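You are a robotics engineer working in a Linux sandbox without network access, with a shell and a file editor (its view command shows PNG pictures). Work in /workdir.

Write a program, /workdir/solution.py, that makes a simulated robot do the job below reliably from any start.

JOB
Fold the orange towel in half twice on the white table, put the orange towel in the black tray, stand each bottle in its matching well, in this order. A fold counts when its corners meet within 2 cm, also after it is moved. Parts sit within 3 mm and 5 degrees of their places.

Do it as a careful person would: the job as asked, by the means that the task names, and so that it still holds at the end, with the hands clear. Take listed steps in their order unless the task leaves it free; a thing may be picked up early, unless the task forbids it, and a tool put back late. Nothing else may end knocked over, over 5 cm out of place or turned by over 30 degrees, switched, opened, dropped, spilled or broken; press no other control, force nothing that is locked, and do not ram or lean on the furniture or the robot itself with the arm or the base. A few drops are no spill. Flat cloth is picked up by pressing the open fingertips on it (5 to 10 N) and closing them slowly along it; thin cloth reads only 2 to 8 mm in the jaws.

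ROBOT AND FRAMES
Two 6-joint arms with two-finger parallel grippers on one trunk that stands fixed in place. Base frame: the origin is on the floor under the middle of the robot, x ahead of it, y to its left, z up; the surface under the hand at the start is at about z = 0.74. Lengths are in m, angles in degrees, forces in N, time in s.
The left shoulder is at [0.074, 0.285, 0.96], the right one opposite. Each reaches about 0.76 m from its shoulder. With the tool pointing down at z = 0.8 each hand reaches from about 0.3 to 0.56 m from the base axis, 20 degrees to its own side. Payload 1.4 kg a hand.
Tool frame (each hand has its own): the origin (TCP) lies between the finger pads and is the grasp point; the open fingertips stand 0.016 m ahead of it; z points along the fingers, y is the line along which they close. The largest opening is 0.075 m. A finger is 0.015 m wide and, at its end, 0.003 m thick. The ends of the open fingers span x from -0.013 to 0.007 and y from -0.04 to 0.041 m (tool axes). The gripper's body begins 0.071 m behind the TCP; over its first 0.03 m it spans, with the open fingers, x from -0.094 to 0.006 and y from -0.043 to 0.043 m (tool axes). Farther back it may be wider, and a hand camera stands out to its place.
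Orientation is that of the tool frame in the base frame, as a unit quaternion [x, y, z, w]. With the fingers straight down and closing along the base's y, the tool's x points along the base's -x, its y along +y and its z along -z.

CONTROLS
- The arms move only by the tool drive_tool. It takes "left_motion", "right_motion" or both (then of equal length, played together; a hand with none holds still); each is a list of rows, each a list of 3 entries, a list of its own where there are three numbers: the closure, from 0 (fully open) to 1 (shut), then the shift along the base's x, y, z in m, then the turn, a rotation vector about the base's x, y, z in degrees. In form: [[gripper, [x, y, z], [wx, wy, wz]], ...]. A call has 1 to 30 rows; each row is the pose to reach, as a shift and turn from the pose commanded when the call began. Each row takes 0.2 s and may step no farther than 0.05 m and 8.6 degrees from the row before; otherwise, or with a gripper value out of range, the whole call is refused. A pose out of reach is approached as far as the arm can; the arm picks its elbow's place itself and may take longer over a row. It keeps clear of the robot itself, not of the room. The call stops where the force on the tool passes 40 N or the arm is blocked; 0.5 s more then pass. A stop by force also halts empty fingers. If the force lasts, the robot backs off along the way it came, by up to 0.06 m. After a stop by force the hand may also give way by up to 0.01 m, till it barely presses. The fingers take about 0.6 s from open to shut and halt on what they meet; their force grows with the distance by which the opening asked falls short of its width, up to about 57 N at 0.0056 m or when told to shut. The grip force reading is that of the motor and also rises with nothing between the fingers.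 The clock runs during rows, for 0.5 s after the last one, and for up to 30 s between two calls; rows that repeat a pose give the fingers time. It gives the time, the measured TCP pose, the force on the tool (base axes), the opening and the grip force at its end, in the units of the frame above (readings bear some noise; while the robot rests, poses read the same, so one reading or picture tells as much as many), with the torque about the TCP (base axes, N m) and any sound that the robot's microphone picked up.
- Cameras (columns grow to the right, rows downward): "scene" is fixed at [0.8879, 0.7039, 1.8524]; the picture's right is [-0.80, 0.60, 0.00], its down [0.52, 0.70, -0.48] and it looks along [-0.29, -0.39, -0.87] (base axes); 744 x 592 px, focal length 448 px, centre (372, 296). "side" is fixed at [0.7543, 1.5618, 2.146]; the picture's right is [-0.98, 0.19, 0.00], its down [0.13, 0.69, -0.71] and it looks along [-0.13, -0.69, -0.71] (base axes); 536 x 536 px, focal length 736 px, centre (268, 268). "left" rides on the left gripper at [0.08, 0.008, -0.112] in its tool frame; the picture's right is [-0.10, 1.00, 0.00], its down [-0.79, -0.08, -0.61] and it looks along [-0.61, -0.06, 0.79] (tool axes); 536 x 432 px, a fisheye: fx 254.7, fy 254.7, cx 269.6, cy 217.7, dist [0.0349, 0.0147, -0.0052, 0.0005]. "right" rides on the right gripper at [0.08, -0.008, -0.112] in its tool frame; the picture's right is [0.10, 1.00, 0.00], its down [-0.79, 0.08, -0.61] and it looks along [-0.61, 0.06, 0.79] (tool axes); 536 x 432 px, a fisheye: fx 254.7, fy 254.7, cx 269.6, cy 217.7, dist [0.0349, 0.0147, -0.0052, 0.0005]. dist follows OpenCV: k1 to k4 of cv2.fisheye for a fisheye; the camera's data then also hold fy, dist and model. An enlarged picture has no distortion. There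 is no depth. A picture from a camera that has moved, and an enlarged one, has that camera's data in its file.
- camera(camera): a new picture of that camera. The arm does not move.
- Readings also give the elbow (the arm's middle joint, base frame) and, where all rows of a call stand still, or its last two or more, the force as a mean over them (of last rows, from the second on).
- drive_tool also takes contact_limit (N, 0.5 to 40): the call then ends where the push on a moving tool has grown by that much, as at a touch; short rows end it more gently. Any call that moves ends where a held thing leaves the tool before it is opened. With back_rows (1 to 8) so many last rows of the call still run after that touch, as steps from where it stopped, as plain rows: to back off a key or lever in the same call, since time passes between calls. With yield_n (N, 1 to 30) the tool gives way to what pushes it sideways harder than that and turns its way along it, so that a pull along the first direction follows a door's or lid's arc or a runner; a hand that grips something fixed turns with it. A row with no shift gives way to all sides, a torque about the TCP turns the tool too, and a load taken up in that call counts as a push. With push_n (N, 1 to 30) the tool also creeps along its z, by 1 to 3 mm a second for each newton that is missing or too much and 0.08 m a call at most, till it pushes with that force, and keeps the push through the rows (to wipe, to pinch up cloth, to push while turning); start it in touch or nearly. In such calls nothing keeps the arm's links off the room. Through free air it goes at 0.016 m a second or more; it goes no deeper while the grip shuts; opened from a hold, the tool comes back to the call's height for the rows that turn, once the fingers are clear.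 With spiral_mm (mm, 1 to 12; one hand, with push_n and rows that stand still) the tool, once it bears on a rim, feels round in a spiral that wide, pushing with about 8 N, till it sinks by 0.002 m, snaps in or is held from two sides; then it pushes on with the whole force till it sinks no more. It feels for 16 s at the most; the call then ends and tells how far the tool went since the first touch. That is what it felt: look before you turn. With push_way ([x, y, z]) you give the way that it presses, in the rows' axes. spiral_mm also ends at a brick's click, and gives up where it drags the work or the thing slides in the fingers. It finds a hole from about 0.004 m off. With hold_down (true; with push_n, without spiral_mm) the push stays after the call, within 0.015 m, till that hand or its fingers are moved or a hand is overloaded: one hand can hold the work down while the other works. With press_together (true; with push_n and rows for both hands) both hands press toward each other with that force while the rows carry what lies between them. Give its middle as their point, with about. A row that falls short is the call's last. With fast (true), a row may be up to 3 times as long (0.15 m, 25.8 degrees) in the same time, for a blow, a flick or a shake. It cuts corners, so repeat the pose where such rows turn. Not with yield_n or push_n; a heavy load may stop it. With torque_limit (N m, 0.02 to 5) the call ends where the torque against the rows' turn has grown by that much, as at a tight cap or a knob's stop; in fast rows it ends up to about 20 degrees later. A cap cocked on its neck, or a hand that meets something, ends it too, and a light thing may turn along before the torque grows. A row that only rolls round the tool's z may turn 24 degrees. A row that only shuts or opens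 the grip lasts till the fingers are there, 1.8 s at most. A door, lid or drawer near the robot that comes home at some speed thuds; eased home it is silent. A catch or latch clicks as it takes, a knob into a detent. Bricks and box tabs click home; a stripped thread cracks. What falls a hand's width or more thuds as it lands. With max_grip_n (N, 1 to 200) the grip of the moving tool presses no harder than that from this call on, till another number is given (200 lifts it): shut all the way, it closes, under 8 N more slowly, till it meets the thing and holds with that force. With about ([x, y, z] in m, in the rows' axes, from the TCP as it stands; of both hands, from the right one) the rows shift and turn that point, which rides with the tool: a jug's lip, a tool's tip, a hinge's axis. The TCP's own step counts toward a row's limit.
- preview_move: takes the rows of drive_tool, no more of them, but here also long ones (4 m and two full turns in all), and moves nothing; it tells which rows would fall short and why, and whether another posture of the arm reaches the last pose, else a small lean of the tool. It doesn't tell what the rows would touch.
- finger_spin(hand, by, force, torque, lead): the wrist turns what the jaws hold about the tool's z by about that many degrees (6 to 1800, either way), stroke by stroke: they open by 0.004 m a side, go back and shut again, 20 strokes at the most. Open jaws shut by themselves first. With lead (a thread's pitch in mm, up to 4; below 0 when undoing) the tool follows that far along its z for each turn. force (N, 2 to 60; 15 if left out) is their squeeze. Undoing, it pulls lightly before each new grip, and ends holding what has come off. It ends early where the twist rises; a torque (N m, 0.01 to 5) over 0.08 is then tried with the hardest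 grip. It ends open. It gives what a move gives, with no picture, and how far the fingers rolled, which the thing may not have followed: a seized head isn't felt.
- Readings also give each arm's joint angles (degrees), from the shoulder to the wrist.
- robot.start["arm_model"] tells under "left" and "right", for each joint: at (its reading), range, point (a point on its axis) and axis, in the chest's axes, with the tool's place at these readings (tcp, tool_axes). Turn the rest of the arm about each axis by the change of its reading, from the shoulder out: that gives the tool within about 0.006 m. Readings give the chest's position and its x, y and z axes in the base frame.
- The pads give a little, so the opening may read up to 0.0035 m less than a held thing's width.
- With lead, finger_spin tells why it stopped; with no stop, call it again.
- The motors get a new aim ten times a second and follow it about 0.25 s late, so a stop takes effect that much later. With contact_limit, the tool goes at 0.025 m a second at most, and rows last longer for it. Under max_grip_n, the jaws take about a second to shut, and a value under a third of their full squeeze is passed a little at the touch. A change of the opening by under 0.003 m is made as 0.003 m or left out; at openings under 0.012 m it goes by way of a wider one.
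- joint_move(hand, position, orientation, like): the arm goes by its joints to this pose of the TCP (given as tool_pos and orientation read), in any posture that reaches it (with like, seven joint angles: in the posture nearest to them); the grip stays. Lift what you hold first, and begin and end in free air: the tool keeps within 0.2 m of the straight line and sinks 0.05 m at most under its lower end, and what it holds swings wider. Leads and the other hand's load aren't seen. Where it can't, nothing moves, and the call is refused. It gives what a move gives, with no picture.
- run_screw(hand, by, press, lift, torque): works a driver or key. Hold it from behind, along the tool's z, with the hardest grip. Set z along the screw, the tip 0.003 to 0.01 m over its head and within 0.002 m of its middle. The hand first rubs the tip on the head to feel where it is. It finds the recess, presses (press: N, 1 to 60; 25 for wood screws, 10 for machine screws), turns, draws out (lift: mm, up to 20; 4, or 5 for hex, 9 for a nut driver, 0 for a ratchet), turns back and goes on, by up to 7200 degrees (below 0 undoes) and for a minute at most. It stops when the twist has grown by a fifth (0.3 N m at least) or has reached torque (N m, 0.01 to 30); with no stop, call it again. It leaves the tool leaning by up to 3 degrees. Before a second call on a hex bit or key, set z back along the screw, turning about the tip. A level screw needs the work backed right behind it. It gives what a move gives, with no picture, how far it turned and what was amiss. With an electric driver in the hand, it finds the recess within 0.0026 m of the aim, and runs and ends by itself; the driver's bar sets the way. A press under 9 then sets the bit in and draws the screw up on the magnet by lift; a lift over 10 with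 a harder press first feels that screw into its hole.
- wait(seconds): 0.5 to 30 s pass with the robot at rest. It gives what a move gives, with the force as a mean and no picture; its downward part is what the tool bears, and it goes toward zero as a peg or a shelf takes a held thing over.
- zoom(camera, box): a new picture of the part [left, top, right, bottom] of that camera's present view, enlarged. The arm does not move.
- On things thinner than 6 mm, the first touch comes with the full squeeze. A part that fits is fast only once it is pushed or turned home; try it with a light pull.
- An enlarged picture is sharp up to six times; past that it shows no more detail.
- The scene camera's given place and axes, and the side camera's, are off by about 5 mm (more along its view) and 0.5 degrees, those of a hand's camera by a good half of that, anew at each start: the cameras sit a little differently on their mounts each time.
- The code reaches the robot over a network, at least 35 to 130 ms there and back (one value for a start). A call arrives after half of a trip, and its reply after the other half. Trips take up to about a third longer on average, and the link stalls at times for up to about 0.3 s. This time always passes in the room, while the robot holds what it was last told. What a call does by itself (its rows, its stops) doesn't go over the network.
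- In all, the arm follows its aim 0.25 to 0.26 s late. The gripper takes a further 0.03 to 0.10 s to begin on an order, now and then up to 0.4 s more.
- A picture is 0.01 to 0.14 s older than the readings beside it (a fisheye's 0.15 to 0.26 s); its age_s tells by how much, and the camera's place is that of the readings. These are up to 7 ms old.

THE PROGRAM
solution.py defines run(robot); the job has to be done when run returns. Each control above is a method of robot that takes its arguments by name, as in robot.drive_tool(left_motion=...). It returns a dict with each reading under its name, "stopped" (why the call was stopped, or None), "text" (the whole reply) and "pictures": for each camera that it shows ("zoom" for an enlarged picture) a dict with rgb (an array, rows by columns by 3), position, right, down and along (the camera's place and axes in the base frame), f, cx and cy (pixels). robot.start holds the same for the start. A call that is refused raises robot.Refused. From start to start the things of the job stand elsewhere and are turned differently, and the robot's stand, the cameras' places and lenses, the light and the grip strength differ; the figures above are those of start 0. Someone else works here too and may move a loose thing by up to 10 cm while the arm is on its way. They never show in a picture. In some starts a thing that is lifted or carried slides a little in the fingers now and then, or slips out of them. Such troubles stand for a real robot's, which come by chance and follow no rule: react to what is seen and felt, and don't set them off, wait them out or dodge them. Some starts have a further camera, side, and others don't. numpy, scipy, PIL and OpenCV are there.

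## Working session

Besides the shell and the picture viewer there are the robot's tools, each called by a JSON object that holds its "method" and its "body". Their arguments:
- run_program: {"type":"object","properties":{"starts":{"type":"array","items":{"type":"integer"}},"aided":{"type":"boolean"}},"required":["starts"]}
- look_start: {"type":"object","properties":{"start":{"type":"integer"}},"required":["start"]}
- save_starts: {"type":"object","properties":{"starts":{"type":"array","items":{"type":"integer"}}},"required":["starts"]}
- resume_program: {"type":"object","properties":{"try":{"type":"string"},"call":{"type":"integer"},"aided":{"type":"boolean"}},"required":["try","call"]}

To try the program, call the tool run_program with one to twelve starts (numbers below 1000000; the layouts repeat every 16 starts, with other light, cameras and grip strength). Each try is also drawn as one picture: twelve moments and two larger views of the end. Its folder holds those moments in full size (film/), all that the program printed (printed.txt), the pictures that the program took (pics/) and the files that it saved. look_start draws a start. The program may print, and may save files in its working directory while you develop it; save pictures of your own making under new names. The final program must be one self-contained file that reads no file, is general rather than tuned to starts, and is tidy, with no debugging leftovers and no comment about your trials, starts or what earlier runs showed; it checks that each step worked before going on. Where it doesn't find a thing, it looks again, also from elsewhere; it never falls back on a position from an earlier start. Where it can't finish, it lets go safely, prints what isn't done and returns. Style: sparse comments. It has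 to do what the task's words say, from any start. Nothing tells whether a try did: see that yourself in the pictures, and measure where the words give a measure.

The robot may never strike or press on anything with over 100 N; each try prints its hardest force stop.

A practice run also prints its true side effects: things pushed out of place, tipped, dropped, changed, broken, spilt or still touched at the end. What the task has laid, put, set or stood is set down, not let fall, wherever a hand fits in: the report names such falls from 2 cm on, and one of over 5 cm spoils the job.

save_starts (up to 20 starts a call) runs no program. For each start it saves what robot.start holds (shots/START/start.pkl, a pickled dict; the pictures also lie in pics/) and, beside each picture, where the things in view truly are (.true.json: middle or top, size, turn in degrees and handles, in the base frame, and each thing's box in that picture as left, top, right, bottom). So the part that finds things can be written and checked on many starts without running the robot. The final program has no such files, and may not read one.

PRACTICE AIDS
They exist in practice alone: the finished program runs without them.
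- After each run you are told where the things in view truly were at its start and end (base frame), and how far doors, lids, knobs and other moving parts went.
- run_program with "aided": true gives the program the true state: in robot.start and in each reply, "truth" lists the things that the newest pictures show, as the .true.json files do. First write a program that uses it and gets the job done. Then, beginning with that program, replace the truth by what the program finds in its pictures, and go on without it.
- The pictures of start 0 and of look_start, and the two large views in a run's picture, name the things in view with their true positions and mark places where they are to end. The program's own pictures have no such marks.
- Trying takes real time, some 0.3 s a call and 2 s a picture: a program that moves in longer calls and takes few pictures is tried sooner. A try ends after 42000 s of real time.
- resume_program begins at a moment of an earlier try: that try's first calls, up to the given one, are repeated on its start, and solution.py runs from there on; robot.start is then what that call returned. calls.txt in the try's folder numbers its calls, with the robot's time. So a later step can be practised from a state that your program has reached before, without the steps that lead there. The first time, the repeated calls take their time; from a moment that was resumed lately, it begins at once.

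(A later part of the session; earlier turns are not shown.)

```bash
cd /workdir && cat src/f_*.py src/h_*.py
```

```text
Hold = namedtuple('Hold', 'inset bite bank opening yaw tilt faces hem beyond')
HOLDS_BY_LAYERS = {1: (Hold(0.024, 0.022, 4, 0.068, 0, -20, ONE_LAYER, 0.039, (-0.002, -0.011)),
                       Hold(0.024, 0.022, 4, 0.068, 0, -20, ONE_LAYER, 0.039, (-0.004, -0.009))),
                   2: (Hold(0.02, 0.018, 22, 0.075, 0, 28, ROLLED, 0.0, (0.003, 0.0)),
                       Hold(0.03, 0.027, 12, 0.072, -180, 28, TWO_LAYERS, 0.039, (-0.002, 0.004)))}


def carry(rig, paths, step):
    arrived = rig.together(paths, step)
    if any(arm.width < 0.001 for arm in paths):
        raise Setback('the towel left the fingers')
    if not arrived:
        raise Setback('the arms were held up')


class HeldEdge:
    """The near edge of the towel, held by its two corners and folded away from the robot.

    A loose corner is pinched up into a hem, which uses up some of its length and springs open when it is let go.
    The first fold is laid a little to one side, as its outer layer loses length in the second.
    """

    def __init__(self, rig, right, left, layers):
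        self.rig, self.layers, self.corners = rig, layers, {rig.right: right, rig.left: left}
        self.sign, self.holds = {rig.right: 1, rig.left: -1}, dict(zip(self.corners, HOLDS_BY_LAYERS[layers]))
        self.across, self.thick = heading(left.tip - right.tip), 0.005 * layers - 0.001
        self.span, self.inset, self.tilt, self.grips = SIDE / layers, {}, {}, {}
        for arm, hold in self.holds.items():
            offset = hold.bite * way(self.across - 90) + self.sign[arm] * hold.inset * way(self.across)
            self.grips[arm] = offset, grip_rot(arm, self.corners[arm].tip + offset, self.across + hold.yaw, (0, -10, 10),
                                               leaning(self.across - 90, hold.bank), hold.tilt)
        self.reachable = all(rot is not None for _, rot in self.grips.values())

    def take(self):
        """Grips both corners, notes how far in from the sides the fingers have shut, and gives the edge's middle."""
        left, tips = self.rig.left, []
        left.travel(*left.eased(at(self.corners[left].tip + [0.02, 0.02], TABLE + 0.15), self.grips[left][1]))
        for arm, corner in self.corners.items():
            tip, grip = scoop(arm, corner, *self.grips[arm], self.holds[arm].opening, corner_near, self.holds[arm].faces)
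            self.tilt[arm] = math.degrees(math.asin(arm.rot[:2, 2] @ way(self.across + self.holds[arm].yaw)))
            self.inset[arm] = (grip - tip + self.grips[arm][0]) / 2 @ way(self.across) * self.sign[arm] - 0.002
            tips.append(tip)
        LOG('insets', list(self.inset.values()), dist(*tips))
        LOG('snap', self.rig, at(sum(tips) / 2, 0.77), 0.04 + self.span / 2)
        return sum(tips) / 2

    def pose(self, arm, lower, short, height, bank, across):
        """The pose that holds a corner so far short of its lower one, and so high."""
        hold, ahead = self.holds[arm], way(across - 90)
        flap = at((SIDE / 2 - short) * ahead, height)
        point = at(lower - SIDE / 2 * ahead + self.sign[arm] * self.inset[arm] * way(across), arm.floor) + flap - hold.hem * unit(flap)
        return arm.eased(point, leaning(across - 90, bank) @ tool_rot(across + hold.yaw, self.tilt[arm]))

    def move(self, legs, step=0.03):
        carry(self.rig, {arm: [leg[arm] for leg in legs] for arm in self.sign}, step)

    def sweep(self, middle, *legs, across=90):
        """Moves the edge through legs of (short, height, bank), as measured from the middle of the far edge."""
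        self.move([{arm: self.pose(arm, middle - sign * (self.span / 2 - 0.003) * way(across), *leg, across)
                    for arm, sign in self.sign.items()} for leg in legs])

    def lower_corners(self, middle):
        """The free corners as each hand sees its own, and the heading of their edge; None if they lie badly."""
        lower = {}
        for arm, sign in self.sign.items():
            guess, out = middle - [0, sign * self.span / 2], way(-45 * sign)
            shape = Shape.find(arm.look(), guess, 0.15, arm.floor + self.thick)
            good = [c.tip for c in (shape.corners if shape else [])
                    if (c.clean > 0.4 or self.layers > 1) and c.out @ out > 0.85 and dist(c.tip, guess) < 0.08]
            LOG('lower', arm.hand, guess, shape and [(c.tip, c.clean) for c in shape.corners if dist(c.tip, guess) < 0.09])
            if not good:
                return None
            lower[arm] = max(good, key=lambda tip: tip @ out)
        edge = lower[self.rig.left] - lower[self.rig.right]
        LOG('edge', np.linalg.norm(edge), heading(edge))
        return (lower, heading(edge)) if abs(np.linalg.norm(edge) - self.span) < 0.02 and abs(heading(edge) - 90) < 10 * self.layers else None

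    def land(self, lower, across):
        """Sets the held corners down on the free ones, along a path that brings the fold no farther than its place."""
        sag, ahead = {arm: np.zeros(3) for arm in lower}, way(across - 90)

        def over(short, height):
            slack = np.array([0, max(0, self.span - dist(*lower.values())) / 2])
            return {arm: self.pose(arm, tip + (self.holds[arm].beyond - self.sign[arm] * slack) @ way([across - 90, across]) + sag[arm][:2],
                                   short, height + 1.5 * self.thick + sag[arm][2], -30, across) for arm, tip in lower.items()}

        for legs in ([(0.085, 0.104)], [(0.064, 0.099), (0.043, 0.069), (0.03, 0.044)]):
            self.move([over(*leg) for leg in legs], 0.015)
            sag = {arm: arm.aim - arm.pos for arm in lower}
        for arm, sign in self.sign.items():
            seen = corner_near(arm.look(), lower[arm], way(across - 90 - 45 * sign), arm.floor + self.holds[arm].faces, 0.025)
            LOG('lower', arm.hand, None if seen is None else 1000 * (seen - lower[arm]), 1000 * (arm.aim - arm.pos))
            lower[arm] = lower[arm] if seen is None else seen
        self.move([over(0.019, 0.024), over(0.011, 0.012)], 0.01)
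        LOG('tips', [(1000 * (arm.tips - at(tip, arm.floor)), round(arm.width, 4), round(math.degrees(math.asin(arm.rot[:2, 2] @ ahead))), round(self.tilt[arm])) for arm, tip in lower.items()])
        LOG('snap', self.rig, at(sum(lower.values()) / 2 - 0.08 * ahead, 0.77), 0.05 + self.span / 2)
        for arm, hold in self.holds.items():
            arm.grip = closure(0.018 + self.thick + 0.5 * hold.hem)
        self.rig.play({arm: [(arm.aim + UP * 0.3 * hold.hem, arm.aim_rot)] * 4 for arm, hold in self.holds.items()}, max_grip_n=200)
        LOG('landed', self.rig)
        self.rig.together({arm: [arm.eased(arm.aim + at((out + 0.4 * hold.hem) * ahead, rise), arm.aim_rot, about=np.zeros(3))
                                 for out, rise in ((0.019, 0.012), (0.026, 0.06))] for arm, hold in self.holds.items()}, 0.02)
        LOG('snap', self.rig, at(sum(lower.values()) / 2 - 0.08 * ahead, 0.77), 0.05 + self.span / 2)

    def smooth(self, lower, across):
        """Strokes out the kinks that the fingers have left in the corners."""
        top = 2 * self.thick
        legs = [(0.045, top + 0.06), (0.045, top + 0.01), (0.012, top + 0.005), (0.012, top / 2 - 0.012), (0.012, top / 2 - 0.012), (0.012, top + 0.1)]
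        for arm in lower:
            arm.grip = 1.0
        self.rig.together({arm: [arm.eased(at(tip + np.array([-short, 0.02 * self.sign[arm]]) @ way([across - 90, across]), arm.floor + height),
                                           tool_rot(across + self.holds[arm].yaw, self.tilt[arm])) for short, height in legs]
                           for arm, tip in lower.items()}, 0.015)
        for arm in lower:
            arm.grip = 0.0

    def fold(self, end):
        """Draws the towel in till the middle of its far edge lies here, and folds the near half onto the far one.

        An open towel whose far edge lies badly is hung up and laid down anew, brushing the table so that this edge trails.
        """
        self.sweep(self.take() + SIDE * way(self.across - 90), (SIDE - 0.015, 0.06, 15), across=self.across)
        self.sweep(end, (0.15, 0.16, 12), (0.165, 0.24, 5))
        for left in range(2 if self.layers == 1 else 0, -1, -1):
            LOG('snap', self.rig, at(end - [0.08, 0], 0.83), 0.1 + self.span / 2)
            self.sweep(end, (0.175, 0.185, 0), (0.125, 0.128, -15))
            lower = self.lower_corners(end)
            if lower:
                self.land(*lower)
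                return self.smooth(*lower)
            if left:
                self.sweep(end, (0.05, 0.28, 0), (-0.05, 0.385, 0))
                self.rig.wait()
                self.sweep(end, (-0.03, 0.352, 0), (0.06, 0.338, 0), (0.095, 0.3, 0), (0.135, 0.25, 0))
        raise Setback('the towel did not lie down straight')


class TowelJob:
    """Spreads the towel beside the tray, folds it twice and lays it in the tray."""

    def __init__(self, rig, tray):
        self.rig, self.tray = rig, tray
        self.brink = tray.middle[0] - TRAY_HALF[0] - 0.01
        self.low = np.array([max(self.brink + 0.04, 0.31), tray.middle[1] + TRAY_HALF[1] + 0.05])
        self.middle, self.folds, self.doubled, self.hoists = self.low + SIDE / 2, 0, False, 0

    def survey(self, half=0.2):
        """Looks at the towel from above; again if it was seen only in part or at a slant, or not at all."""
        shape, points = None, self.middle + box_rim(np.array([half, half]), 3)
        for shift in ([0, 0], [0.15, 0], [0, 0.2], [0, -0.25], [0.2, 0.2]):
            view, first = self.rig.left.overlook(at(points, TABLE)), shape is None
            shape = Shape.find(view, points.mean(0)) or shape
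            if shape is None:
                points = self.low + SIDE / 2 + shift + box_rim(np.array([0.2, 0.2]), 3)
            elif first and (shape.hidden.mean() > 0.15 or shape.hidden[shape.rim[:, 0] < shape.middle[0]].any()
                            or shape.area < 0.065 and dist(view.pos[:2], shape.middle) > 0.16):
                points = (shape.rim + unit(shape.rim - shape.middle) * (0.06 * shape.hidden[:, None] + 0.01))[::15]
            else:
                break
        if shape is None:
            raise Setback('the towel is not to be seen')
        self.middle = shape.middle
        LOG('shape', shape)
        return shape

    def near_edge(self, shape):
        """Two neighbouring corners, right and left, that the hands can take."""
        base = self.rig.right.kin.base
        for right, left in itertools.permutations([c for c in shape.corners if c.clean > 0.3], 2):
            across = heading(left.tip - right.tip)
            if (abs(dist(left.tip, right.tip) - SIDE) < 0.03 and abs(wrap(across - 90)) < 25 and shape.strays(left.tip, right.tip) < 0.025
                    and abs(wrap(heading(right.out) - across - 135)) < 22 and abs(wrap(heading(left.out) - across - 45)) < 22
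                    and min(right.tip[0], left.tip[0]) > max(self.brink + 0.02, 0.28) and right.tip[1] > self.low[1] - 0.04
                    and dist(right.tip, base) < max(dist(self.low, base) + 0.025, 0.53) and shape.area > 0.55 * SIDE ** 2
                    and HeldEdge(self.rig, right, left, 1).reachable):
                return right, left
        return None

    def tip_rot(self, corner):
        return grip_rot(self.rig.left, corner.tip, heading(corner.out), [a + b for a in (0, 180) for b in range(-45, 46, 15)])

    def next_pull(self, shape, pulled):
        """The corner to drag next and where to; dragging unfurls whatever trails behind."""
        corners = {name: shape.corner(out) for name, out in (('NR', 225), ('NL', 135), ('FL', 45), ('FR', 315))}
        corners['L'] = shape.extreme(way(90))
        square = {'NR': [0, 0], 'NL': [0, SIDE], 'FL': [SIDE, SIDE], 'FR': [SIDE, 0]}
        wide = {'NR': [0, 0], 'NL': [0.02, 0.51], 'FL': [0.36, 0.5], 'FR': [SIDE + 0.03, -0.02], 'L': [0.28, 0.52]}
        if not pulled and shape.area < 0.5 * SIDE ** 2:
            wishes = [('L', wide, 0.1)]
        elif corners['NR'].clean < 0.3:
            wishes = [('FL', wide, 0.09), ('NR', wide, 0.05)]
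        elif corners['NL'].clean < 0.3:
            wishes = [('NR', wide, 0.14), ('FR', wide, 0.11), ('NL', wide, 0.06)]
        else:
            wishes = [('NR', square, 0.03), ('NL', square, 0.07)] + [(name, square, least) for least in (0.1, 0.05, 0.02) for name in square]
        spent = pulled[-2:] if set(pulled[-2:]) in ({'NR', 'FL'}, {'NL', 'FR'}) else pulled[-1:]
        base = self.rig.left.kin.base
        for name, goals, least in wishes + [(name, wide, 0.04) for name in ('FL', 'FR', 'NR', 'NL', 'L')]:
            corner, goal = corners[name], self.low + goals[name]
            goal = base + unit(goal - base) * min(dist(goal, base), 0.68)
            if (name not in spent and dist(goal, corner.tip) > least and unit(goal - corner.tip) @ corner.out > -0.2
                    and corner.tip[0] > max(self.brink, 0.22) and self.tip_rot(corner) is not None):
                LOG('pull', (0.0, name, corner, goal))
                return name, corner, goal
        return 'C', Corner(shape.middle, way(0), 0.0, 180.0), self.low + SIDE / 2

    def drag(self, corner, goal, misses):
        arm, rot = self.rig.left, self.tip_rot(corner)
        inset, *how = (0.015, 0.06, tip_near, 0.007) if corner.clean > 0.6 and not misses else (0.03 + 0.01 * min(misses, 3), 0.07, None, 1)
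        pinch(arm, corner, -corner.out * inset, rot, *how)
        yaw = heading(-rot[:, 0])
        spin = np.clip(wrap(heading(goal - self.low - SIDE / 2) - heading(corner.out)), -45, 45)
        spin = wrap(np.clip(wrap(yaw + spin - arm.radial(goal)), -90, 90) + arm.radial(goal) - yaw)
        start, end = arm.tips[:2], goal - way(heading(corner.out) + spin) * inset
        path = [arm.eased(at(start + (end - start) * t, arm.floor + 0.03), turn(UP, spin * t) @ rot) for t in (0.25, 0.5, 0.75, 1)]
        arm.follow(path + [arm.eased(at(end, arm.floor + 0.012), path[-1][1])], 0.03)
        let_go(arm)

    def hoist(self, shape):
        """Hangs the towel from a point of its rim, so that its layers fall apart, and lays it down trailing."""
        arm = self.rig.left
        corners = [shape.extreme(way(out)) for out in np.roll((225, 135, 315, 45), -self.hoists)]
        corners = [corner for corner in corners if corner.tip[0] > max(self.brink, 0.2) and self.tip_rot(corner) is not None]
        corner = (corners or [Corner(shape.middle, way(0), 0.0, 180.0)])[0]
        self.hoists += 1
        LOG('pull', (0.0, 'hoist', corner, self.low))
        pinch(arm, corner, -0.025 * corner.out, self.tip_rot(corner), 0.07, None, 1)
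        rot, legs = arm.aim_rot, [(0.12, 0.2, 0.3), (0.25, 0.27, 0.47), (0.25, 0.27, 0.47)]
        carry(self.rig, {arm: [arm.eased(at(self.low + leg[:2], TABLE + leg[2]), rot) for leg in legs]}, 0.035)
        LOG('snap', self.rig, at(self.low + [0.25, 0.27], 0.98), 0.3)
        legs = [(0.23, 0.26, 0.39), (0.16, 0.2, 0.27), (0.08, 0.12, 0.13), (0.03, 0.06, 0.035), (0.02, 0.05, 0.015)]
        arm.follow([arm.eased(at(self.low + leg[:2], arm.floor + leg[2]), rot) for leg in legs], 0.03)
        let_go(arm)
        self.middle = self.low + 0.18

    def spread(self):
        pulled, misses = [], 0
        for _ in range(30):
            shape = self.survey(0.21 if pulled or self.hoists else 0.15)
            edge = None if self.doubled else self.near_edge(shape)
            if edge:
                return edge
            name, corner, goal = self.next_pull(shape, pulled)
            try:
                if self.doubled or len(pulled) > (8 if shape.area > 0.55 * SIDE ** 2 else 3):
                    self.hoist(shape)
                    self.doubled, pulled = False, []
                else:
                    self.drag(corner, goal, misses)
                    pulled.append(name)
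                misses = 0
            except Setback as setback:
                LOG('setback', setback)
                let_go(self.rig.left)
                pulled, misses = pulled + [name] * (misses > 0), misses + 1
        raise Setback('the towel would not lie flat')

    def fold_across(self):
        right, left = self.spread()
        LOG('stage', 'fold1')
        self.fold(HeldEdge(self.rig, right, left, 1), max(self.brink + 0.17, 0.42))

    def fold(self, edge, far):
        end = np.array([far, self.low[1] + edge.span / 2])
        edge.fold(end)
        self.rig.right.park()
        self.middle, self.doubled = end - [SIDE / 4, 0], True

    def measure(self, length):
        """The outline and its rectangle, if the towel lies as a rectangle of this length and half a side wide."""
        shape = self.survey(length / 3 + 0.05)
        box, full = shape.oblong()
        size = sorted([dist(box[0], box[1]), dist(box[0], box[3])])
        self.along = wrap(heading(max(box[1] - box[0], box[3] - box[0], key=np.linalg.norm)) + 45, 180) - 45
        LOG('oblong', size, full, heading(box[1] - box[0]))
        LOG('snap', self.rig, at(shape.middle, 0.75), length * 0.65)
        if abs(size[1] - length) > 0.04 or abs(size[0] - SIDE / 2) > 0.035 or full < 0.8:
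            self.folds = 1 if abs(size[1] - SIDE) < 0.04 and abs(size[0] - SIDE / 2) < 0.035 and full > 0.8 else 0
            raise Setback('the fold came out crooked')
        return shape, box

    def slide(self, start, goal, spin):
        """Presses the open fingers on the middle of the folded towel and moves it over the table, turning it by spin."""
        arm = self.rig.left
        yaw = min(self.along + np.array([-270, -90, 90, 270]), key=lambda a: max(abs(a - arm.radial(start)), abs(a + spin - arm.radial(goal(1)))))
        pose = lambda xy, z, share: arm.eased(at(xy, z), tool_rot(yaw + spin * share), 22)
        arm.travel(*pose(start, TABLE + 0.06, 0), MAX_OPEN)
        sag = (arm.aim - arm.pos)[:2]
        arm.follow([pose(start + sag, z, 0) for z in (TABLE + 0.035, TABLE - 0.006)], 0.008)
        LOG('press', 1000 * (arm.tips - at(start, TABLE)), rig_force(arm))
        shares = np.linspace(0, 1, 5 + int(abs(spin) / 6))[1:]
        arm.follow([pose(start + (goal(t) - start) * min(1, 2 * t) + sag, TABLE - 0.006, t) for t in shares], 0.015)
        arm.shift(UP * 0.06)
        self.middle = goal(1)

    def swivel(self, box):
        """Turns the strip till it points away from the robot."""
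        along = self.along
        goal = lambda t: np.array([0.355 + SIDE / 2, self.low[1] + np.abs(way(along * (1 - t))) @ [SIDE / 4, SIDE / 2 + 0.02]])
        self.slide(box.mean(0), goal, -along - np.clip(along / 4, -9, 9))

    def fold_along(self):
        for _ in range(4):
            shape, box = self.measure(SIDE)
            across = heading(box[1] - box[0])
            if dist(box[0], box[1]) < dist(box[0], box[3]) and abs(across - 90) < 15 and box[:2, 0].min() > 0.32:
                edge = HeldEdge(self.rig, shape.extreme(way(across + 135)), shape.extreme(way(across + 45)), 2)
                if edge.reachable:
                    LOG('stage', 'take2')
                    return self.fold(edge, max(self.brink + 0.15, 0.41))
            self.swivel(box)
        raise Setback('the strip could not be turned')

    def line_up(self):
        """Brings the folded towel square before the tray's side, and gives the middle of the edge that faces it."""
        goal = self.tray.place(-0.015, TRAY_HALF[1] + 0.06 + SIDE / 4)[:2]
        for left in (2, 1, 0):
            box = self.measure(SIDE / 2)[1]
            edge, inward = (box[0] + box[3]) / 2, unit(box[1] + box[2] - box[0] - box[3])
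            spin, off = heading(self.tray.rot[:, 1]) - heading(inward), goal - box.mean(0)
            if not left or abs(spin) < 6 and abs(off[0]) < 0.025 and abs(off[1]) < 0.012:
                return Corner(edge, -inward, 1.0, 180.0), dist(box[0], box[1])
            self.slide(box.mean(0), lambda _: goal + 0.008 * unit(off), 1.3 * spin)

    def stow(self):
        """Takes the towel by the edge that faces the tray and draws it over the wells into the tray."""
        arm, (edge, width) = self.rig.right, self.line_up()
        self.rig.left.park()
        inward, into = heading(-edge.out), heading(self.tray.rot[:, 1])
        rot = scoop_rot(arm, edge.tip - 0.022 * edge.out, -edge.out, inward - 90)
        start = scoop(arm, edge, -0.022 * edge.out, rot, MAX_OPEN, edge_near, ROLLED + 0.003)[1]
        end = self.tray.place(0.008, BAY - width / 2 + 0.026)[:2]

        def pose(xy, back, height, bank):
            return arm.eased(at(xy + back * way(into), arm.floor + height), leaning(into, bank) @ tool_rot(into - 90))

        LOG('snap', self.rig, at(start + [0, 0.07], 0.77), 0.15)
        beside = self.tray.place(0, TRAY_HALF[1])[:2]
        carry(self.rig, {arm: [pose(start, -0.01, 0.06, 25), pose(beside, 0, 0.09, 25), pose(beside, -0.06, 0.095, 25)]}, 0.02)
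        LOG('snap', self.rig, at(beside, 0.79), 0.15)
        carry(self.rig, {arm: [pose(end, 0.08, 0.09, 25)]}, 0.02)
        LOG('snap', self.rig, at(end + [0, 0.13], 0.79), 0.15)
        carry(self.rig, {arm: [pose(end, 0.025, 0.07, 18), pose(end, 0.005, 0.045, 12), pose(end, 0, 0.022, 10)]}, 0.02)
        LOG('snap', self.rig, at(end + [0, 0.08], 0.77), 0.15)
        arm.open(0.03, max_grip_n=200)
        arm.follow([pose(end, -0.004, 0.05, 8), pose(end, 0.01, 0.15, 0)], 0.02)
        self.tray = find_tray(arm, self.tray)
        shape = Shape.find(arm.look(), self.tray.middle, 0.3, TABLE + 0.015)
        LOG('snap', self.rig, at(end + [0, 0.08], 0.76), 0.16)
        if shape is None:
            raise Setback('the towel is not in the tray')
        local = (at(shape.rim, 0) - self.tray.middle) @ self.tray.rot[:, :2] - [0, BAY]
        LOG('stowed', 1000 * local.min(0), 1000 * local.max(0), shape.area / SIDE ** 2, shape.oblong()[1])
        if (np.abs(local) > BAY_HALF + 0.008).any():
            raise Setback('the towel hangs out of the tray')

    def lay_off(self):
        """Frees both hands after a setback; what they still hold is drawn out along the table, not dropped."""
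        rig = self.rig
        for arm in (rig.right, rig.left):
            if arm.grip < 0.9 or arm.width < 0.001:
                let_go(arm)
                arm.park()
        homes = {rig.right: self.low, rig.left: self.low + [0, SIDE / (1 + self.folds)]}
        holding = [arm for arm in homes if arm.grip > 0.9]
        if holding and self.folds < 2:
            legs = [(0.2, 0.3), (0.17, 0.17), (0, 0.06), (0, 0.015)] if max(arm.pos[2] for arm in holding) > TABLE + 0.1 else [(0, 0.015)]
            rig.together({arm: [arm.eased(at(homes[arm] + [x, 0], arm.floor + z), arm.aim_rot) for x, z in legs] for arm in holding})
        for arm in holding:
            arm.follow([(arm.aim + UP * (arm.floor + 0.02 + RIM * (self.tray.gap(arm.tips) < 0.02) - arm.tips[2]), arm.aim_rot)], 0.02)
            let_go(arm)
            arm.park()

    def work(self):
        """Folds and stows the towel, going back a step where one has failed; tells whether it lies in the tray."""
        for _ in range(6):
            try:
                for self.folds, step in list(enumerate((self.fold_across, self.fold_along, self.stow)))[self.folds:]:
                    LOG('stage', step.__name__)
                    step()
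                return True
            except Setback as setback:
                LOG('setback', setback)
                self.lay_off()
        return False
def find_tray(arm, known=None):
    """Looks for the tray where it was last seen, else all over the table."""
    middle = known.middle[:2] if known else np.array([0.4, -0.1])
    for shift in ([0, 0], [0, 0.06], [0.08, 0], [-0.08, 0], [0, -0.1], [0.1, 0.1], [-0.08, 0.1]):
        view = arm.overlook(at(middle + shift + box_rim(TRAY_HALF + (0 if known else 0.03), 3), TABLE + RIM / 2))
        tray = Tray.find(view, known and known.colours)
        if tray:
            return Tray(at(tray.middle, TABLE + RIM), heading(tray.rot[:, 0]), tray.colours)
    raise Setback('the tray is not to be seen')


def true_arms(rig):
    """Finds the offsets of both arms' joints from several views of the tray, and gives the tray."""
    arms, sights = [rig.right, rig.left], []
    rig.left.park()
    tray = find_tray(rig.right)

    def misfit(x):
        level, rows = turn(UP, x[14]), [x[:12] / 0.03, x[14:] / 2]
        for i, read, middle, rot in sights:
            pos, turned = arms[i].kin.offset_pose(*read, x[6 * i:6 * i + 6])
            rows += [(pos + turned @ middle - at(x[12:14], TABLE + RIM)) / 0.003,
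                     cv2.Rodrigues(turned @ rot @ level.T)[0].ravel() / [0.01, 0.01, 0.005]]
        return np.concatenate(rows)

    x = np.concatenate([np.zeros(12), tray.middle[:2], [0.0]])
    for i, arm in enumerate(arms):
        for pose in arm.vantages(at(tray.middle[:2] + box_rim(TRAY_HALF, 3), TABLE + RIM), 5):
            arm.travel(*pose, MAX_OPEN)
            seen = Tray.find(arm.look(), tray.colours)
            LOG('tray', arm.hand, seen and 1000 * seen.middle, seen and Rot.from_matrix(seen.rot).as_rotvec(degrees=True))
            if seen:
                sights.append((i, arm.read, (seen.middle - arm.pos) @ arm.rot, arm.rot.T @ seen.rot))
                x = least_squares(misfit, x, loss='soft_l1', f_scale=2).x
                arm.correct(x[6 * i:6 * i + 6])
        arm.park()
    rig.right.correct(x[:6])
    tray = Tray(at(x[12:14], TABLE + RIM), x[14], tray.colours)
    LOG('offsets', np.degrees(x[:6]), np.degrees(x[6:12]), 1000 * x[12:14], x[14], np.abs(misfit(x)).mean())
    LOG('keep', rig, tray)
    return tray


def run(robot):
    rig, undone = Rig(robot), ['fold the towel and put it in the tray', 'stand the bottles in their wells']
    try:
        towel = TowelJob(rig, true_arms(rig))
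        if towel.work():
            del undone[0]
            LOG('stage', 'bottles')
            undone = [f'stand the {colour} bottle in its well' for colour in BottleJob(rig, towel.tray).stand_all()]
    except Setback as setback:
        print('Stopped:', setback)
    for arm in (rig.right, rig.left):
        arm.park()
    print('Not done: ' + '; '.join(undone) if undone else 'Done.')
```

```bash
cd /workdir && cat dev/sum.py && cat dev/dbg2.py && W=260 python3 dev/sum.py 083 14
```

```text
# sum.py RUN [maxlines] [starts]: one line per stage
import sys,glob,re
run=sys.argv[1]; mx=int(sys.argv[2]) if len(sys.argv)>2 else 12
for d in sorted(glob.glob(f'/workdir/runs/{run}_start*'),key=lambda d:int(d.split('start')[-1])):
    if len(sys.argv)>3 and d.split('start')[-1] not in sys.argv[3:]: continue
    print('==',d.split('/')[-1]); out=[]; cur=None
    for l in open(d+'/log.txt'):
        m=re.match(r'\[(\d+) p(\d+)\] (\w+) ?(.*)',l)
        if not m:
            if re.match(r'\w+(Error|Refused)',l): out.append([l.strip()[:150]])
            continue
        c,p,tag,rest=m.groups()
        if tag=='stage': cur=[f'{c}/p{p} {rest}:']; out.append(cur)
        elif cur is None: continue
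        elif tag=='shape': cur.append(rest.split()[-1].strip(')')[2:4])
        elif tag=='pull': cur.append(rest.split()[1])
        elif tag=='setback': cur.append(f'!{c} '+rest.replace('the ','')[:26]+';')
        elif tag=='press': cur.append('slide')
        elif tag=='plan': cur.append(rest.split()[0][0]+('' if 'True' in rest else '*'))
        elif tag=='oblong': cur.append(re.sub(r'0\.(\d\d\d)\d',r'\1',rest.rsplit('.',1)[0]))
        elif tag=='snap' and '[' not in rest and rest: last=rest
        if cur and tag=='oblong': cur.append('@')
        if cur and tag=='stowed': cur.append('@'); cur[-1]=last
        if cur and tag=='snap' and cur[-1]=='@': cur[-1]=rest
    for o in out[:mx]: print(' ',' '.join(o)[:int(__import__('os').environ.get('W',230))])


import os, pickle, traceback
np.set_printoptions(precision=4, suppress=True, linewidth=200)
_log = open('log.txt', 'a', buffering=1)
_state = {'t': 0, 'calls': 0, 'pic': 0, 'marks': []}


def rig_force(arm):
    return arm.rig.last[arm.hand + '_contact_force']


def stack(C):
    M = (1000 * C).round().astype(int)
    print('   raw', M.tolist(), file=_log)
    if max(dist(p, q) for p in C for q in C) > 0.3 and np.ptp(C[:, 0]) > np.ptp(C[:, 1]):
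        M = M[np.argsort(M[:, 0])]
        return [v.tolist() for pair in (M[:2], M[2:]) for pair in [pair[np.argsort(pair[:, 2])]] for v in (pair[0], pair[1] - pair[0])]
    if max(dist(p, q) for p in C for q in C) < 0.1:
        M = M[np.argsort(M[:, 2])]
        return ('ALL', round(1000 * max(dist(p[:2], q[:2]) for p in C for q in C)), M[0].tolist(), (M[1:] - M[0]).tolist())
    M = M[np.argsort(M[:, 1])]
    out = []
    for pair in (M[:2], M[2:]):
        pair = pair[np.argsort(pair[:, 2])]
        out += [pair[0].tolist(), (pair[1] - pair[0]).tolist()]
    return out


NAMES = {'green': 'wax', 'yellow': 'compound', 'blue': 'sealant', 'red': 'polish', 'white': 'glaze'}


def true_of(name):
    return next((t for t in _state.get('all', []) if t['name'] == name and 'centre' in t), None)


def _fmt(a):
    if isinstance(a, Bottle):
        t = true_of(NAMES[a.colour] + ' bottle')
        return f'foot {_fmt(1000 * a.foot)} err {t and _fmt(1000 * (a.point(a.height / 2) - t["centre"]))}'
    if isinstance(a, (float, np.floating)):
        return f'{a:.4f}'
    if isinstance(a, np.ndarray) and a.size and np.abs(a).max() > 1.5:
        return str(a.round(1))
    if isinstance(a, (list, tuple)):
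        return '(' + ' '.join(_fmt(b) for b in a) + ')'
    return str(a)


def LOG(tag, *a):
    if tag == 'call':
        arm, astray = a
        known = ('time', 'left_', 'right_', 'chest', 'left joints', 'right joints', 'stops so far')
        ex = ' | '.join(l for l in arm.rig.last['text'].split('\n') if not l.startswith(known))
        if not (ex or astray):
            return
        a = (arm.hand, 'astray' if astray else '', 1000 * (arm.pos - arm.aim), round(angle(arm.rot, arm.aim_rot), 1), ex[:160])
    if tag in ('shape', 'pull'):
        _state['marks'].append((_state['pic'], tag, (a[0].rim, a[0].hidden, [tuple(c) for c in a[0].corners]) if tag == 'shape' else (a[0][1], tuple(a[0][2]), a[0][3])))
        pickle.dump(_state['marks'], open('marks.pkl', 'wb'))
        a = (a[0].area / SIDE ** 2, a[0].hidden.mean(), _state.get('towel')) if tag == 'shape' else (a[0][0], a[0][1], a[0][2].tip, a[0][2].clean, a[0][3])
    if tag == 'keep':
        rig, tray = a
        pickle.dump(({x.hand: (x.offsets, x.mount) for x in (rig.left, rig.right)}, vars(tray)), open(f'/workdir/dev/starts/{start_no()}_cal.pkl', 'wb'))
        return
    if tag == 'hang' and not _state.get('hang'):
        return
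    if tag in ('snap', 'hang'):
        tag = 'snap'
        if not _state.get('aided'):
            return
        rig, P, half = a
        if 'scene' not in _state:
            _state['scene'] = View(rig.robot.start['pictures']['scene'], 255.0)
        v = _state['scene']
        c, h = v.project(P), half * v.f / ((P - v.pos) @ v.rot[:, 2])
        H, W = v.rgb.shape[:2]
        rig.robot.zoom(camera='scene', box=[int(max(0, c[0] - h * W / H)), int(max(0, c[1] - h)), int(min(W, c[0] + h * W / H)), int(min(H, c[1] + h))])
        C = _state.get('corners')
        a = () if C is None else stack(C)
    if tag == 'stub':
        arm, out = a
        seen = tip_near(arm.look(), arm.tips[:2], out, arm.tips[2] + 0.003, 0.04)
        C = _state['corners']
        a = (arm.hand, None if seen is None else 1000 * (seen - arm.tips[:2]), 1000 * (C[np.linalg.norm(C - arm.tips, axis=1).argmin()] - arm.tips))
    if tag == 'landed':
        if not _state.get('close'):
            return
        for arm in (a[0].left, a[0].right)[:3 - len(a)]:
            arm.look([150, 110, 390, 303])
        a = [round(arm.lowest - arm.floor, 4) for arm in (a[0].left, a[0].right)]
    if tag == 'sight':
        b, t = true_of(NAMES[a[-1]] + ' bottle'), true_of('black tray')
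        if b and t:
            well = np.array(t['centre']) + turn(UP, t['yaw'] + 90) @ [(a[-2] - 2) * WELL_PITCH, WELL_ROW, 0.015]
            a = (*a[:-2], 'true', 1000 * (well - at(b['centre'], b['foot_top_z'][0])), b['tilt'])
    if tag == 'placed':
        b, t = true_of(NAMES[a[1]] + ' bottle'), true_of('black tray')
        a = (a[1], b and (b['centre'], b['tilt']), t and (t['centre'], t['yaw']))
    if tag == 'truth':
        a = (*a, _state.get('towel'))
    print(f"[{_state['calls']} p{_state['pic']}]", tag, *map(_fmt, a), file=_log)


class Proxy:
    def __init__(self, robot):
        self._r, self.Refused = robot, robot.Refused
        self.start = robot.start
        _state['aided'] = 'truth' in self.start
        if self.start['time'] > 0.1:
            self.start.update(robot.wait(seconds=0.5))
            _state['aided'] = True
            self.start.update(pickle.load(open(f'/workdir/dev/starts/{start_no()}.pkl', 'rb')))
        else:
            os.makedirs('/workdir/dev/starts', exist_ok=True)
            pickle.dump({k: self.start[k] for k in ('arm_model', 'pictures')}, open(f'/workdir/dev/starts/{start_no()}.pkl', 'wb'))

    def __getattr__(self, name):
        def call(**k):
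            r = getattr(self._r, name)(**k)
            _state['calls'] += 1
            _state['t'] = r.get('time', _state['t'])
            if name in ('camera', 'zoom'):
                _state['pic'] += 1
                _state['all'] = r.get('truth', [])
                for t in r.get('truth', []):
                    if t['name'] == 'orange towel' and 'own_corners' in t:
                        _state['corners'] = np.array(t['own_corners'])
                        _state['towel'] = (1000 * _state['corners'][:, :2]).round().astype(int).tolist(), t['lies_open']
            return r
        return call


def start_no():
    return int(os.getcwd().split('start')[-1].split('_')[0])


def resumed(robot):
    rig = Rig(robot)
    arms, tray = pickle.load(open(f'/workdir/dev/starts/{start_no()}_cal.pkl', 'rb'))
    for arm in (rig.left, rig.right):
        arm.offsets, arm.mount = arms[arm.hand]
        arm.aim, arm.aim_rot = arm.pos, arm.rot
    t = Tray(tray['middle'], 0)
    vars(t).update(tray)
    return rig, t


_run = run


def run(robot):
    try:
        globals().get('stage', _run)(Proxy(robot))
        LOG('end', _state['t'])
    except Exception:
        LOG('crash', traceback.format_exc())


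def cached(robot):
    if robot.start['time'] < 0.1 and not os.path.exists(f'/workdir/dev/starts/{start_no()}_cal.pkl'):
        rig = Rig(robot)
        return rig, true_arms(rig)
    rig, tray = resumed(robot)
    if robot.start['time'] < 0.1:
        rig.left.park()
        rig.right.park()
    return rig, tray


def keep_view(name, views, **more):
    pickle.dump(dict(views=[(v.pos, v.rot, v.f, v.c, v.k, v.rgb.astype(np.float16), v.clear) for v in views], corners=_state.get('corners'), **more), open(f'{name}_{_state["pic"]}.pkl', 'wb'))
== 083_start0
  2/p0 fold_across: 35 L 68 NR 89
  44/p8 fold1: !109 towel did not lie down str;
  120/p25 fold_across: 77 FL 77 NR 74 FR 74 FL 73 NR 71 FR 73 NR !242 hand did not get down to t; 73 NR !254 hand did not get down to t; 74 NL 70 FL 78 NR hoist 46 L 45 NR 47 FL 46 FR 56 NL 53 NR hoist 28 L 25 NR 29 FL 31 FR 32 FL hoist 41 L 46 NR 56 NL 58 FR 87
  613/p109 fold1:
  679/p126 check: 52 (190 367) 921 92 (377 72 743) (24 -5 7) (360 431 744) (26 -21 7)
== 083_start1
  2/p0 fold_across: 31 L 68 NR 75
  41/p7 fold1: !92 towel did not lie down str;
  103/p20 fold_across: 80 FL 81
  135/p27 fold1:
  185/p40 check: 46 (183 378) 852 87 (372 54 743) (48 -3 19) (382 404 743) (53 -21 8)
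  200/p47 fold_across: 46 L hoist 33 L 37 NR 48 FL 49 FR 51 NR hoist 33 L 45 NR 46 FR 56 FL 58 NR hoist 41 L 46 NR 49 FL 48 L 48 NR hoist 41 L 39 NR 45 FL 44 FR 44 NR hoist 30 L 31 NR 31 FL 31 FR 29 NR hoist 37 L 43 NR 47 NL 39 FL !806 towel would not lie flat;
== 083_start2
  2/p0 fold_across: 31 L 66 NR 87
  45/p8 fold1: !93 towel did not lie down str;
  104/p20 fold_across: 69 FL 78 NR 77 FR 76 NL 73 FL 92 NR 92 FR 93
  251/p46 fold1:
  310/p61 check: 51 (175 391) 913 85 (400 147 743) (-48 -14 27) (428 502 743) (-62 -16 20)
  325/p68 fold_across: 51 L hoist 32 L 38 NR 49 FL 49 NL 47 NR hoist 25 L 25 NR 29 FL 29 FR 39 NR hoist 28 L 28 NR 39 FL 42 FR 39 NR hoist 35 L 37 NR 38 FL 38 FR 38 NR hoist 45 L 44 NR 46 FL 49 FR 48 NR hoist 34 L 33 NR 41 FL 44 FR !910 towel would not lie flat;
== 083_start3
  2/p0 fold_across: 33 L 63 NR 83 FR 88 NL 90 FL 99 NR 96 FR 93
  148/p25 fold1:
  198/p38 check: 52 (182 365) 945 91 (476 73 746) (-8 -2 12) (478 426 745) (1 -13 4)
  213/p45 fold_across: 52 L hoist 32 L 37 NR 40 FL 42 NL 40 NR hoist 32 L 39 NR 43 FL 42 NL 45 NR hoist 29 L 28 NR 29 NL 28 NR 29 FL hoist 39 L 42 NR 44 NL 41 FR 41 NR hoist !622 hand did not get down to t; 40 NR hoist 42 L 41 NR 48 FL 46 FR 51 NR hoist 44 L 46 
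== 083_start4
  2/p0 fold_across: 34 L 70 NR 87 NL 84 FR 91 NR 96 FL 97
  120/p20 fold1:
  180/p35 check: 52 (189 366) 946 90 (505 33 749) (-4 -9 4) (510 386 743) (2 -10 11)
  192/p41 fold_across: 52 FL hoist 34 L 51 NR 52 FL 52 NL 51 NR hoist 28 L 33 NR 33 NL 35 NR 39 FL hoist 40 L 42 NR 45 FL 42 FR 55 NL 67 NR 84 FR 83 FL 83 NR 85 NL hoist 41 L 47 NR 50 FL 52 NL 53 NR !718 fingers did not catch towe; 53 NR hoist 40 L 41 NR 47 FL !
== 083_start5
  2/p0 fold_across: 30 L 66 NR 93 FR 99
  66/p12 fold1:
  111/p24 check: 51 (190 364) 898 85 (427 14 745) (-8 -5 12) (451 361 743) (-7 -15 29)
  126/p31 fold_across: 51 L hoist !138 hand did not get down to t; 51 L hoist 30 L 40 NR 43 FL 42 FR 42 NR hoist 29 L 37 NR 41 FL 41 NL 40 NR hoist 41 L 40 NR 40 FL 40 FR 41 NR hoist 39 L 39 NR 42 FL 41 FR 38 NR hoist 36 L 33 NR 41 FR 42 NR 41 NL hoist 28 L 31 N
== 083_start6
  36/p11 fold_across: 35 L 78 NR 93 FR 98
  96/p22 fold1:
  151/p36 check: 52 (180 365) 949 87 (441 65 745) (-5 -6 13) (455 417 744) (-3 -9 10)
  166/p43 fold_across: 52 L hoist 33 L 35 NR 39 FL 41 FR 60 NR 65 FL 72 NL 90 NR 86 FL 89 FR hoist 35 L 42 NR 51 FL 51 FR 51 NR hoist 33 L 35 NR 36 FL 34 FR 39 NR hoist !548 hand did not get down to t; 39 NR hoist !563 hand did not get down to t; 39 NL hoist 24 
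== 083_start7
  2/p0 fold_across: 31 L !12 towel is not where it was; 31 L 50 NR 83 FL 81 FR 87 NR 98
  123/p22 fold1:
  174/p35 check: 52 (179 363) 949 93 (457 133 743) (-7 -4 15) (431 480 744) (0 -10 10)
  189/p42 fold_across: 52 L hoist 26 L 30 NR 30 FL 30 FR 47 NR hoist 35 L 35 NR 44 FL 42 FR 41 NR hoist 29 L 31 NR 37 FL 37 NL 36 NR hoist 39 L 39 NR 43 FL 43 FR 41 NR hoist 28 L 32 NR 36 NL 36 NR 33 FL hoist 38 L 36 NR 38 FL 39 FR !796 towel would not lie flat;
== 083_start8
  2/p0 fold_across: 37 L 62 NR 80 NL 87 FR 99
  86/p16 fold1:
  136/p29 check: 50 (184 365) 954 90 (448 180 748) (-1 -2 8) (445 529 744) (-2 -3 12)
  151/p36 fold_across: 50 FL hoist 37 L 49 NR 50 FL 51 NL 50 NR hoist 31 L 32 NR 40 FL 39 FR 36 NR hoist !371 hand did not get down to t; 36 NR hoist !386 hand did not get down to t; 36 NL hoist !401 hand did not get down to t; 36 NR hoist 35 L 38 NR 40 FL 48 FR
== 083_start10
  2/p0 fold_across: 36 L !16 fingers did not catch towe; 39 L 68 NR 93 FR 99
  83/p15 fold1:
  133/p28 check: 52 (182 358) 937 89 (431 188 749) (-1 -1 5) (436 537 744) (-5 -7 10)
  148/p35 fold_across: 52 L hoist 29 L 35 NR 43 FL 43 FR 41 NR hoist 28 L 31 NR 45 FL 44 NL 46 NR hoist 31 L 37 NR 41 NL 37 NR 34 NL hoist 31 L 39 NR 39 NL 40 FL !537 fingers did not catch towe; 40 FL 41 NR hoist 42 L 41 NR 44 FL 45 NL 45 FL hoist 31 L 33 NR 34 
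== 083_start11
  2/p0 fold_across: 32 L 59 NR 83 NL 83 FR 81 NR 97
  95/p16 fold1:
  154/p31 check: 51 (195 367) 917 88 (513 127 748) (-2 -2 11) (528 475 744) (-2 -8 7)
  166/p37 fold_across: 51 FL hoist 29 L 49 NR 48 FL 49 NL !269 fingers did not catch towe; 49 NL 41 NR hoist 21 L 25 NR 27 NL 40 FL 46 NR hoist 30 L 30 NR 33 NL 33 NR 34 FL hoist 24 L 30 NR 40 NL 37 FR 35 NR hoist !617 arms were held up; 21 NR hoist 23 L 24 NR 3
== 083_start13
  2/p0 fold_across: 29 L 46 NR 52 FL 57 NL 66 NR 68 FL 76 FR 64 NR 91
  154/p25 fold1:
  204/p38 check: 52 (182 370) 939 88 (499 28 746) (-3 -3 13) (511 380 744) (4 -10 6)
  219/p45 fold_across: 52 L hoist 29 L 45 NR 50 FL 52 NL 51 NR hoist 25 L 30 NR 32 FL 32 FR 33 NR hoist 32 L 32 NR 32 FL 33 FR 38 NR hoist 29 L 33 NR 48 FL 51 NL 54 FL hoist 29 L 35 NR 33 FL 35 FR 41 NR hoist 28 L 34 NR 32 FL 39 FR !836 towel would not lie flat;
```

```bash
cd /workdir && cat dev/p.py dev/snaps.sh; for s in 0 1 2; do echo == $s; grep -v "raw\| call \|touch\|hover" runs/083_start$s/log.txt | awk '/stage fold1/{f=1} /stage fold_across/{f=0} f' | cut -c1-230 | head -44; done
```

```text
# p.py cols width RUN:START n n a-b ... : montage of pictures by ordinal
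exec(open('/workdir/dev/off.py').read())
ims=[]
for a in sys.argv[3:]:
    if ':' in a: P,name=pics(a),a; continue
    r=[int(v) for v in a.split('-')]
    for n in range(r[0],min(r[-1]+1,len(P))):
        im=np.ascontiguousarray(cv2.imread(P[n])[...,::-1]); w=int(sys.argv[2])
        im=cv2.resize(im,(w,im.shape[0]*w//im.shape[1]),interpolation=cv2.INTER_AREA)
        cv2.putText(im,f'{name} p{n}',(3,14),0,.5,(0,255,255),1); ims.append(im)
save(ims,int(sys.argv[1]))
#!/bin/bash
# snaps.sh RUN cols width FROMSTAGE i,j,k starts... : chosen snaps (counted from a stage, negative from the next) of several starts
run=$1; cols=$2; w=$3; st=$4; idx=$5; shift 5; args=""
for s in "$@"; do args="$args $run:$s $(python3 - <<P
import re
L=open('/workdir/runs/${run}_start$s/log.txt').read().split('stage $st')[1].split('] stage ')[0]
n=re.findall(r' p(\d+)\] snap',L)
print(*[n[i] for i in ($idx,) if -len(n)<=i<len(n)])
P
)"; done
python3 /workdir/dev/p.py $cols $w $args
== 0
[44 p8] stage fold1
[49 p9] mount right [-0.2 -2.   0. ] 0.9333
[60 p11] shut right [5.3 1.5 2.8] (0.4000 2.2000 5.8000)
[61 p11] held right 0.0045
[81 p15] shut left [12.4  0.8  2. ] (-2.6000 -0.9000 9.1000)
[82 p15] held left 0.0065
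[82 p15] insets (0.0225 0.0222) 0.3556
[83 p16] snap (632 150 747) (-298 -85 26) (533 493 744) (-227 -89 20)
[86 p17] snap (421 138 748) (-183 -61 197) (337 483 743) (-89 -68 197)
[89 p18] lower right [0.42   0.0747] (([0.4328 0.1419] 1.0000))
[91 p19] lower left [0.42   0.4317] ()
[95 p20] snap (366 135 747) (-97 -55 212) (275 476 743) (2 -63 211)
[98 p21] lower right [0.42   0.0747] (([0.3754 0.1394] 1.0000))
[100 p22] lower left [0.42   0.4317] ()
[104 p23] snap (362 132 747) (-92 -53 211) (289 476 743) (-14 -63 207)
[107 p24] lower right [0.42   0.0747] (([0.3687 0.1342] 1.0000))
[109 p25] lower left [0.42   0.4317] ()
[109 p25] setback the towel did not lie down straight
[613 p109] stage fold1
[627 p112] mount right [-0.4 -2.   0. ] 0.9667
[629 p112] shut right [5.8 2.5 2.2] (-0.8000 0.2000 5.6000)
[630 p112] held right 0.0053
[647 p115] shut left [6.7 3.6 2.2] (-1.0000 -0.1000 5.3000)
[648 p115] held left 0.0118
[648 p115] insets (0.0229 0.0206) 0.3411
[649 p116] snap (331 379 772) (40 -333 4) (631 336 743) (45 -273 4)
[652 p117] snap (405 80 748) (-169 6 198) (393 354 743) (-145 79 207)
[655 p118] lower right [0.42   0.0747] (([0.417  0.0842] 1.0000))
[657 p119] lower left [0.42   0.4317] (([0.4094 0.3911] 0.9684))
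[657 p119] edge 0.3070 91.4287
[661 p120] snap (365 77 748) (-95 6 213) (368 431 744) (-91 -1 227)
[664 p121] lower right [0.42   0.0747] (([0.3745 0.0797] 1.0000))
[666 p122] lower left [0.42   0.4317] (([0.3659 0.4319] 1.0000))
[666 p122] edge 0.3522 91.3934
[670 p123] lower right [-2.2 -0.7] [ -0.6 -13.7  -4.8]
[672 p124] lower left [0.7 2.5] [ -1.3   2.1 -12.1]
[673 p124] tips (([-48.9  13.1  17.5] 0.0047 -22 4) ([-55.  -33.5  15.9] 0.0045 -30 -1))
[674 p125] snap (356 78 749) (-37 -5 16) (355 434 744) (-43 -11 18)
[677 p126] snap (364 72 749) (-24 -8 29) (362 430 744) (-34 -16 21)
[679 p126] stage check
[685 p128] shape 0.5069 0.0000 (((360 431) (377 72) (401 67) (386 410)) 0.5200)
[685 p128] oblong (0.1905 0.3679) 0.9219 92.5784
[686 p129] snap (377 72 743) (24 -5 7) (360 431 744) (26 -21 7)
[694 p133] end 1103.2000
== 1
[41 p7] stage fold1
[57 p10] shut right [6.4 4.5 3. ] (1.2000 0.1000 5.1000)
[58 p10] held right 0.0046
[68 p12] shut left [8.1 2.4 1.6] (-0.2000 -0.9000 8.0000)
[69 p12] held left 0.0122
[69 p12] insets (0.0240 0.0210) 0.3427
[70 p13] snap (635 174 744) (-285 -80 25) (624 414 743) (-305 8 21)
[73 p14] snap (413 83 744) (-146 3 202) (435 359 743) (-165 64 197)
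[76 p15] lower right [0.4397 0.0768] (([0.4093 0.082 ] 1.0000))
[78 p16] lower left [0.4397 0.4338] (([0.4356 0.3937] 1.0000))
[78 p16] edge 0.3128 85.1834
[82 p17] snap (312 110 743) (-14 -24 216) (416 423 743) (-118 1 212)
[85 p18] lower right [0.4397 0.0768] ()
[89 p19] snap (318 98 743) (-20 -12 217) (414 419 743) (-115 3 213)
[92 p20] lower right [0.4397 0.0768] ()
[92 p20] setback the towel did not lie down straight
[135 p27] stage fold1
[151 p30] shut right [8.5 9.6 4.1] (-0.3000 -1.7000 3.7000)
[152 p30] held right 0.0049
[162 p32] shut left [8.4 0.9 1.9] (-2.4000 -0.4000 7.0000)
[163 p32] held left 0.0046
[163 p32] insets (0.0278 0.0204) 0.3459
[164 p33] snap (508 78 743) (-192 104 16) (586 424 743) (-187 63 19)
[167 p34] snap (365 55 743) (-91 47 197) (379 408 743) (-104 11 197)
[170 p35] lower right [0.4397 0.0768] (([0.3813 0.0536] 0.7336))
[172 p36] lower left [0.4397 0.4338] (([0.4051 0.4078] 1.0000))
[172 p36] edge 0.3550 86.1680
[176 p37] lower right [ 3.4 -3.6] [-3.4 -1.9 -2.1]
[178 p38] lower left [-3.8  6.2] [-1.  -0.5 -1.8]
[179 p38] tips (([-49.3  23.3  14. ] 0.0049 -26 23) ([-56.2 -27.2  15.9] 0.0046 -30 -1))
[180 p39] snap (366 55 743) (-34 12 11) (371 407 743) (-19 -10 13)
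[183 p40] snap (366 55 743) (-36 19 45) (378 404 743) (40 -13 17)
[185 p40] stage check
[191 p42] shape 0.4649 0.0000 (((382 404) (435 383) (420 51) (372 54)) 0.4600)
[191 p42] oblong (0.1837 0.3783) 0.8526 87.0972
[192 p43] snap (372 54 743) (48 -3 19) (382 404 743) (53 -21 8)
== 2
[45 p8] stage fold1
[50 p9] mount right [ 1.7 -2.1  0. ] 0.9333
[54 p10] mount right [ 1.5 -2.   0. ] 0.9667
[61 p11] shut right [ 6.2 10.3  4.1] (-0.8000 0.3000 4.7000)
[62 p11] held right 0.0046
[71 p13] shut left [13.3  1.9  5. ] (-0.3000 0.6000 9.1000)
[72 p13] held left 0.0084
[72 p13] insets (0.0270 0.0214) 0.3517
[73 p14] snap (636 272 748) (-297 -94 22) (338 511 747) (192 103 0)
[76 p15] snap (416 277 748) (-167 -89 199) (313 619 747) (-44 -94 176)
[79 p16] lower right [0.42   0.1839] ()
[83 p17] snap (396 274 748) (-117 -87 208) (290 608 748) (3 -86 189)
[86 p18] lower right [0.42   0.1839] ()
[90 p19] snap (399 269 748) (-120 -80 206) (304 608 748) (-9 -88 185)
[93 p20] lower right [0.42   0.1839] ()
[93 p20] setback the towel did not lie down straight
[251 p46] stage fold1
[277 p51] shut right [7.9 9.9 4.6] (-1.0000 -2.1000 3.0000)
[278 p51] held right 0.0059
[287 p53] shut left [10.4  1.8  3. ] (-0.4000 -0.4000 9.1000)
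[288 p53] held left 0.0108
[288 p53] insets (0.0262 0.0221) 0.3358
[289 p54] snap (600 196 743) (-224 -31 14) (627 545 743) (-311 -54 17)
[292 p55] snap (388 158 743) (-146 32 201) (432 509 743) (-171 24 193)
[295 p56] lower right [0.42   0.1839] (([0.3827 0.1616] 1.0000))
[297 p57] lower left [0.42   0.5409] (([0.4118 0.5129] 1.0000))
[297 p57] edge 0.3525 85.2661
[301 p58] lower right [9.3 5.5] [ -5.  -15.3  -7.7]
[303 p59] lower left [-2.9  1.8] [ 1.7  9.1 -2.6]
[304 p59] tips (([-50.9  19.8  18.6] 0.0057 -23 32) ([-57.1 -27.2  17.2] 0.0057 -28 -1))
[305 p60] snap (397 153 743) (-68 2 17) (421 507 743) (-49 -8 17)
[308 p61] snap (400 148 743) (-67 -12 25) (429 502 743) (-63 -16 20)
[310 p61] stage check
[316 p63] mount left [-3.6  3.9  0. ] 0.9333
[316 p63] shape 0.4921 0.0000 (((366 486) (352 133) (400 147) (428 502)) 0.5100)
[316 p63] oblong (0.1754 0.3915) 0.9134 85.0814
[317 p64] snap (400 147 743) (-48 -14 27) (428 502 743) (-62 -16 20)
```

```bash
cd /workdir && python3 dev/p.py 5 330 083:0 7 16 108 116 120 083:1 6 13 26 33 34 083:2 7 14 45 54 55
```

```text
(no output)
```

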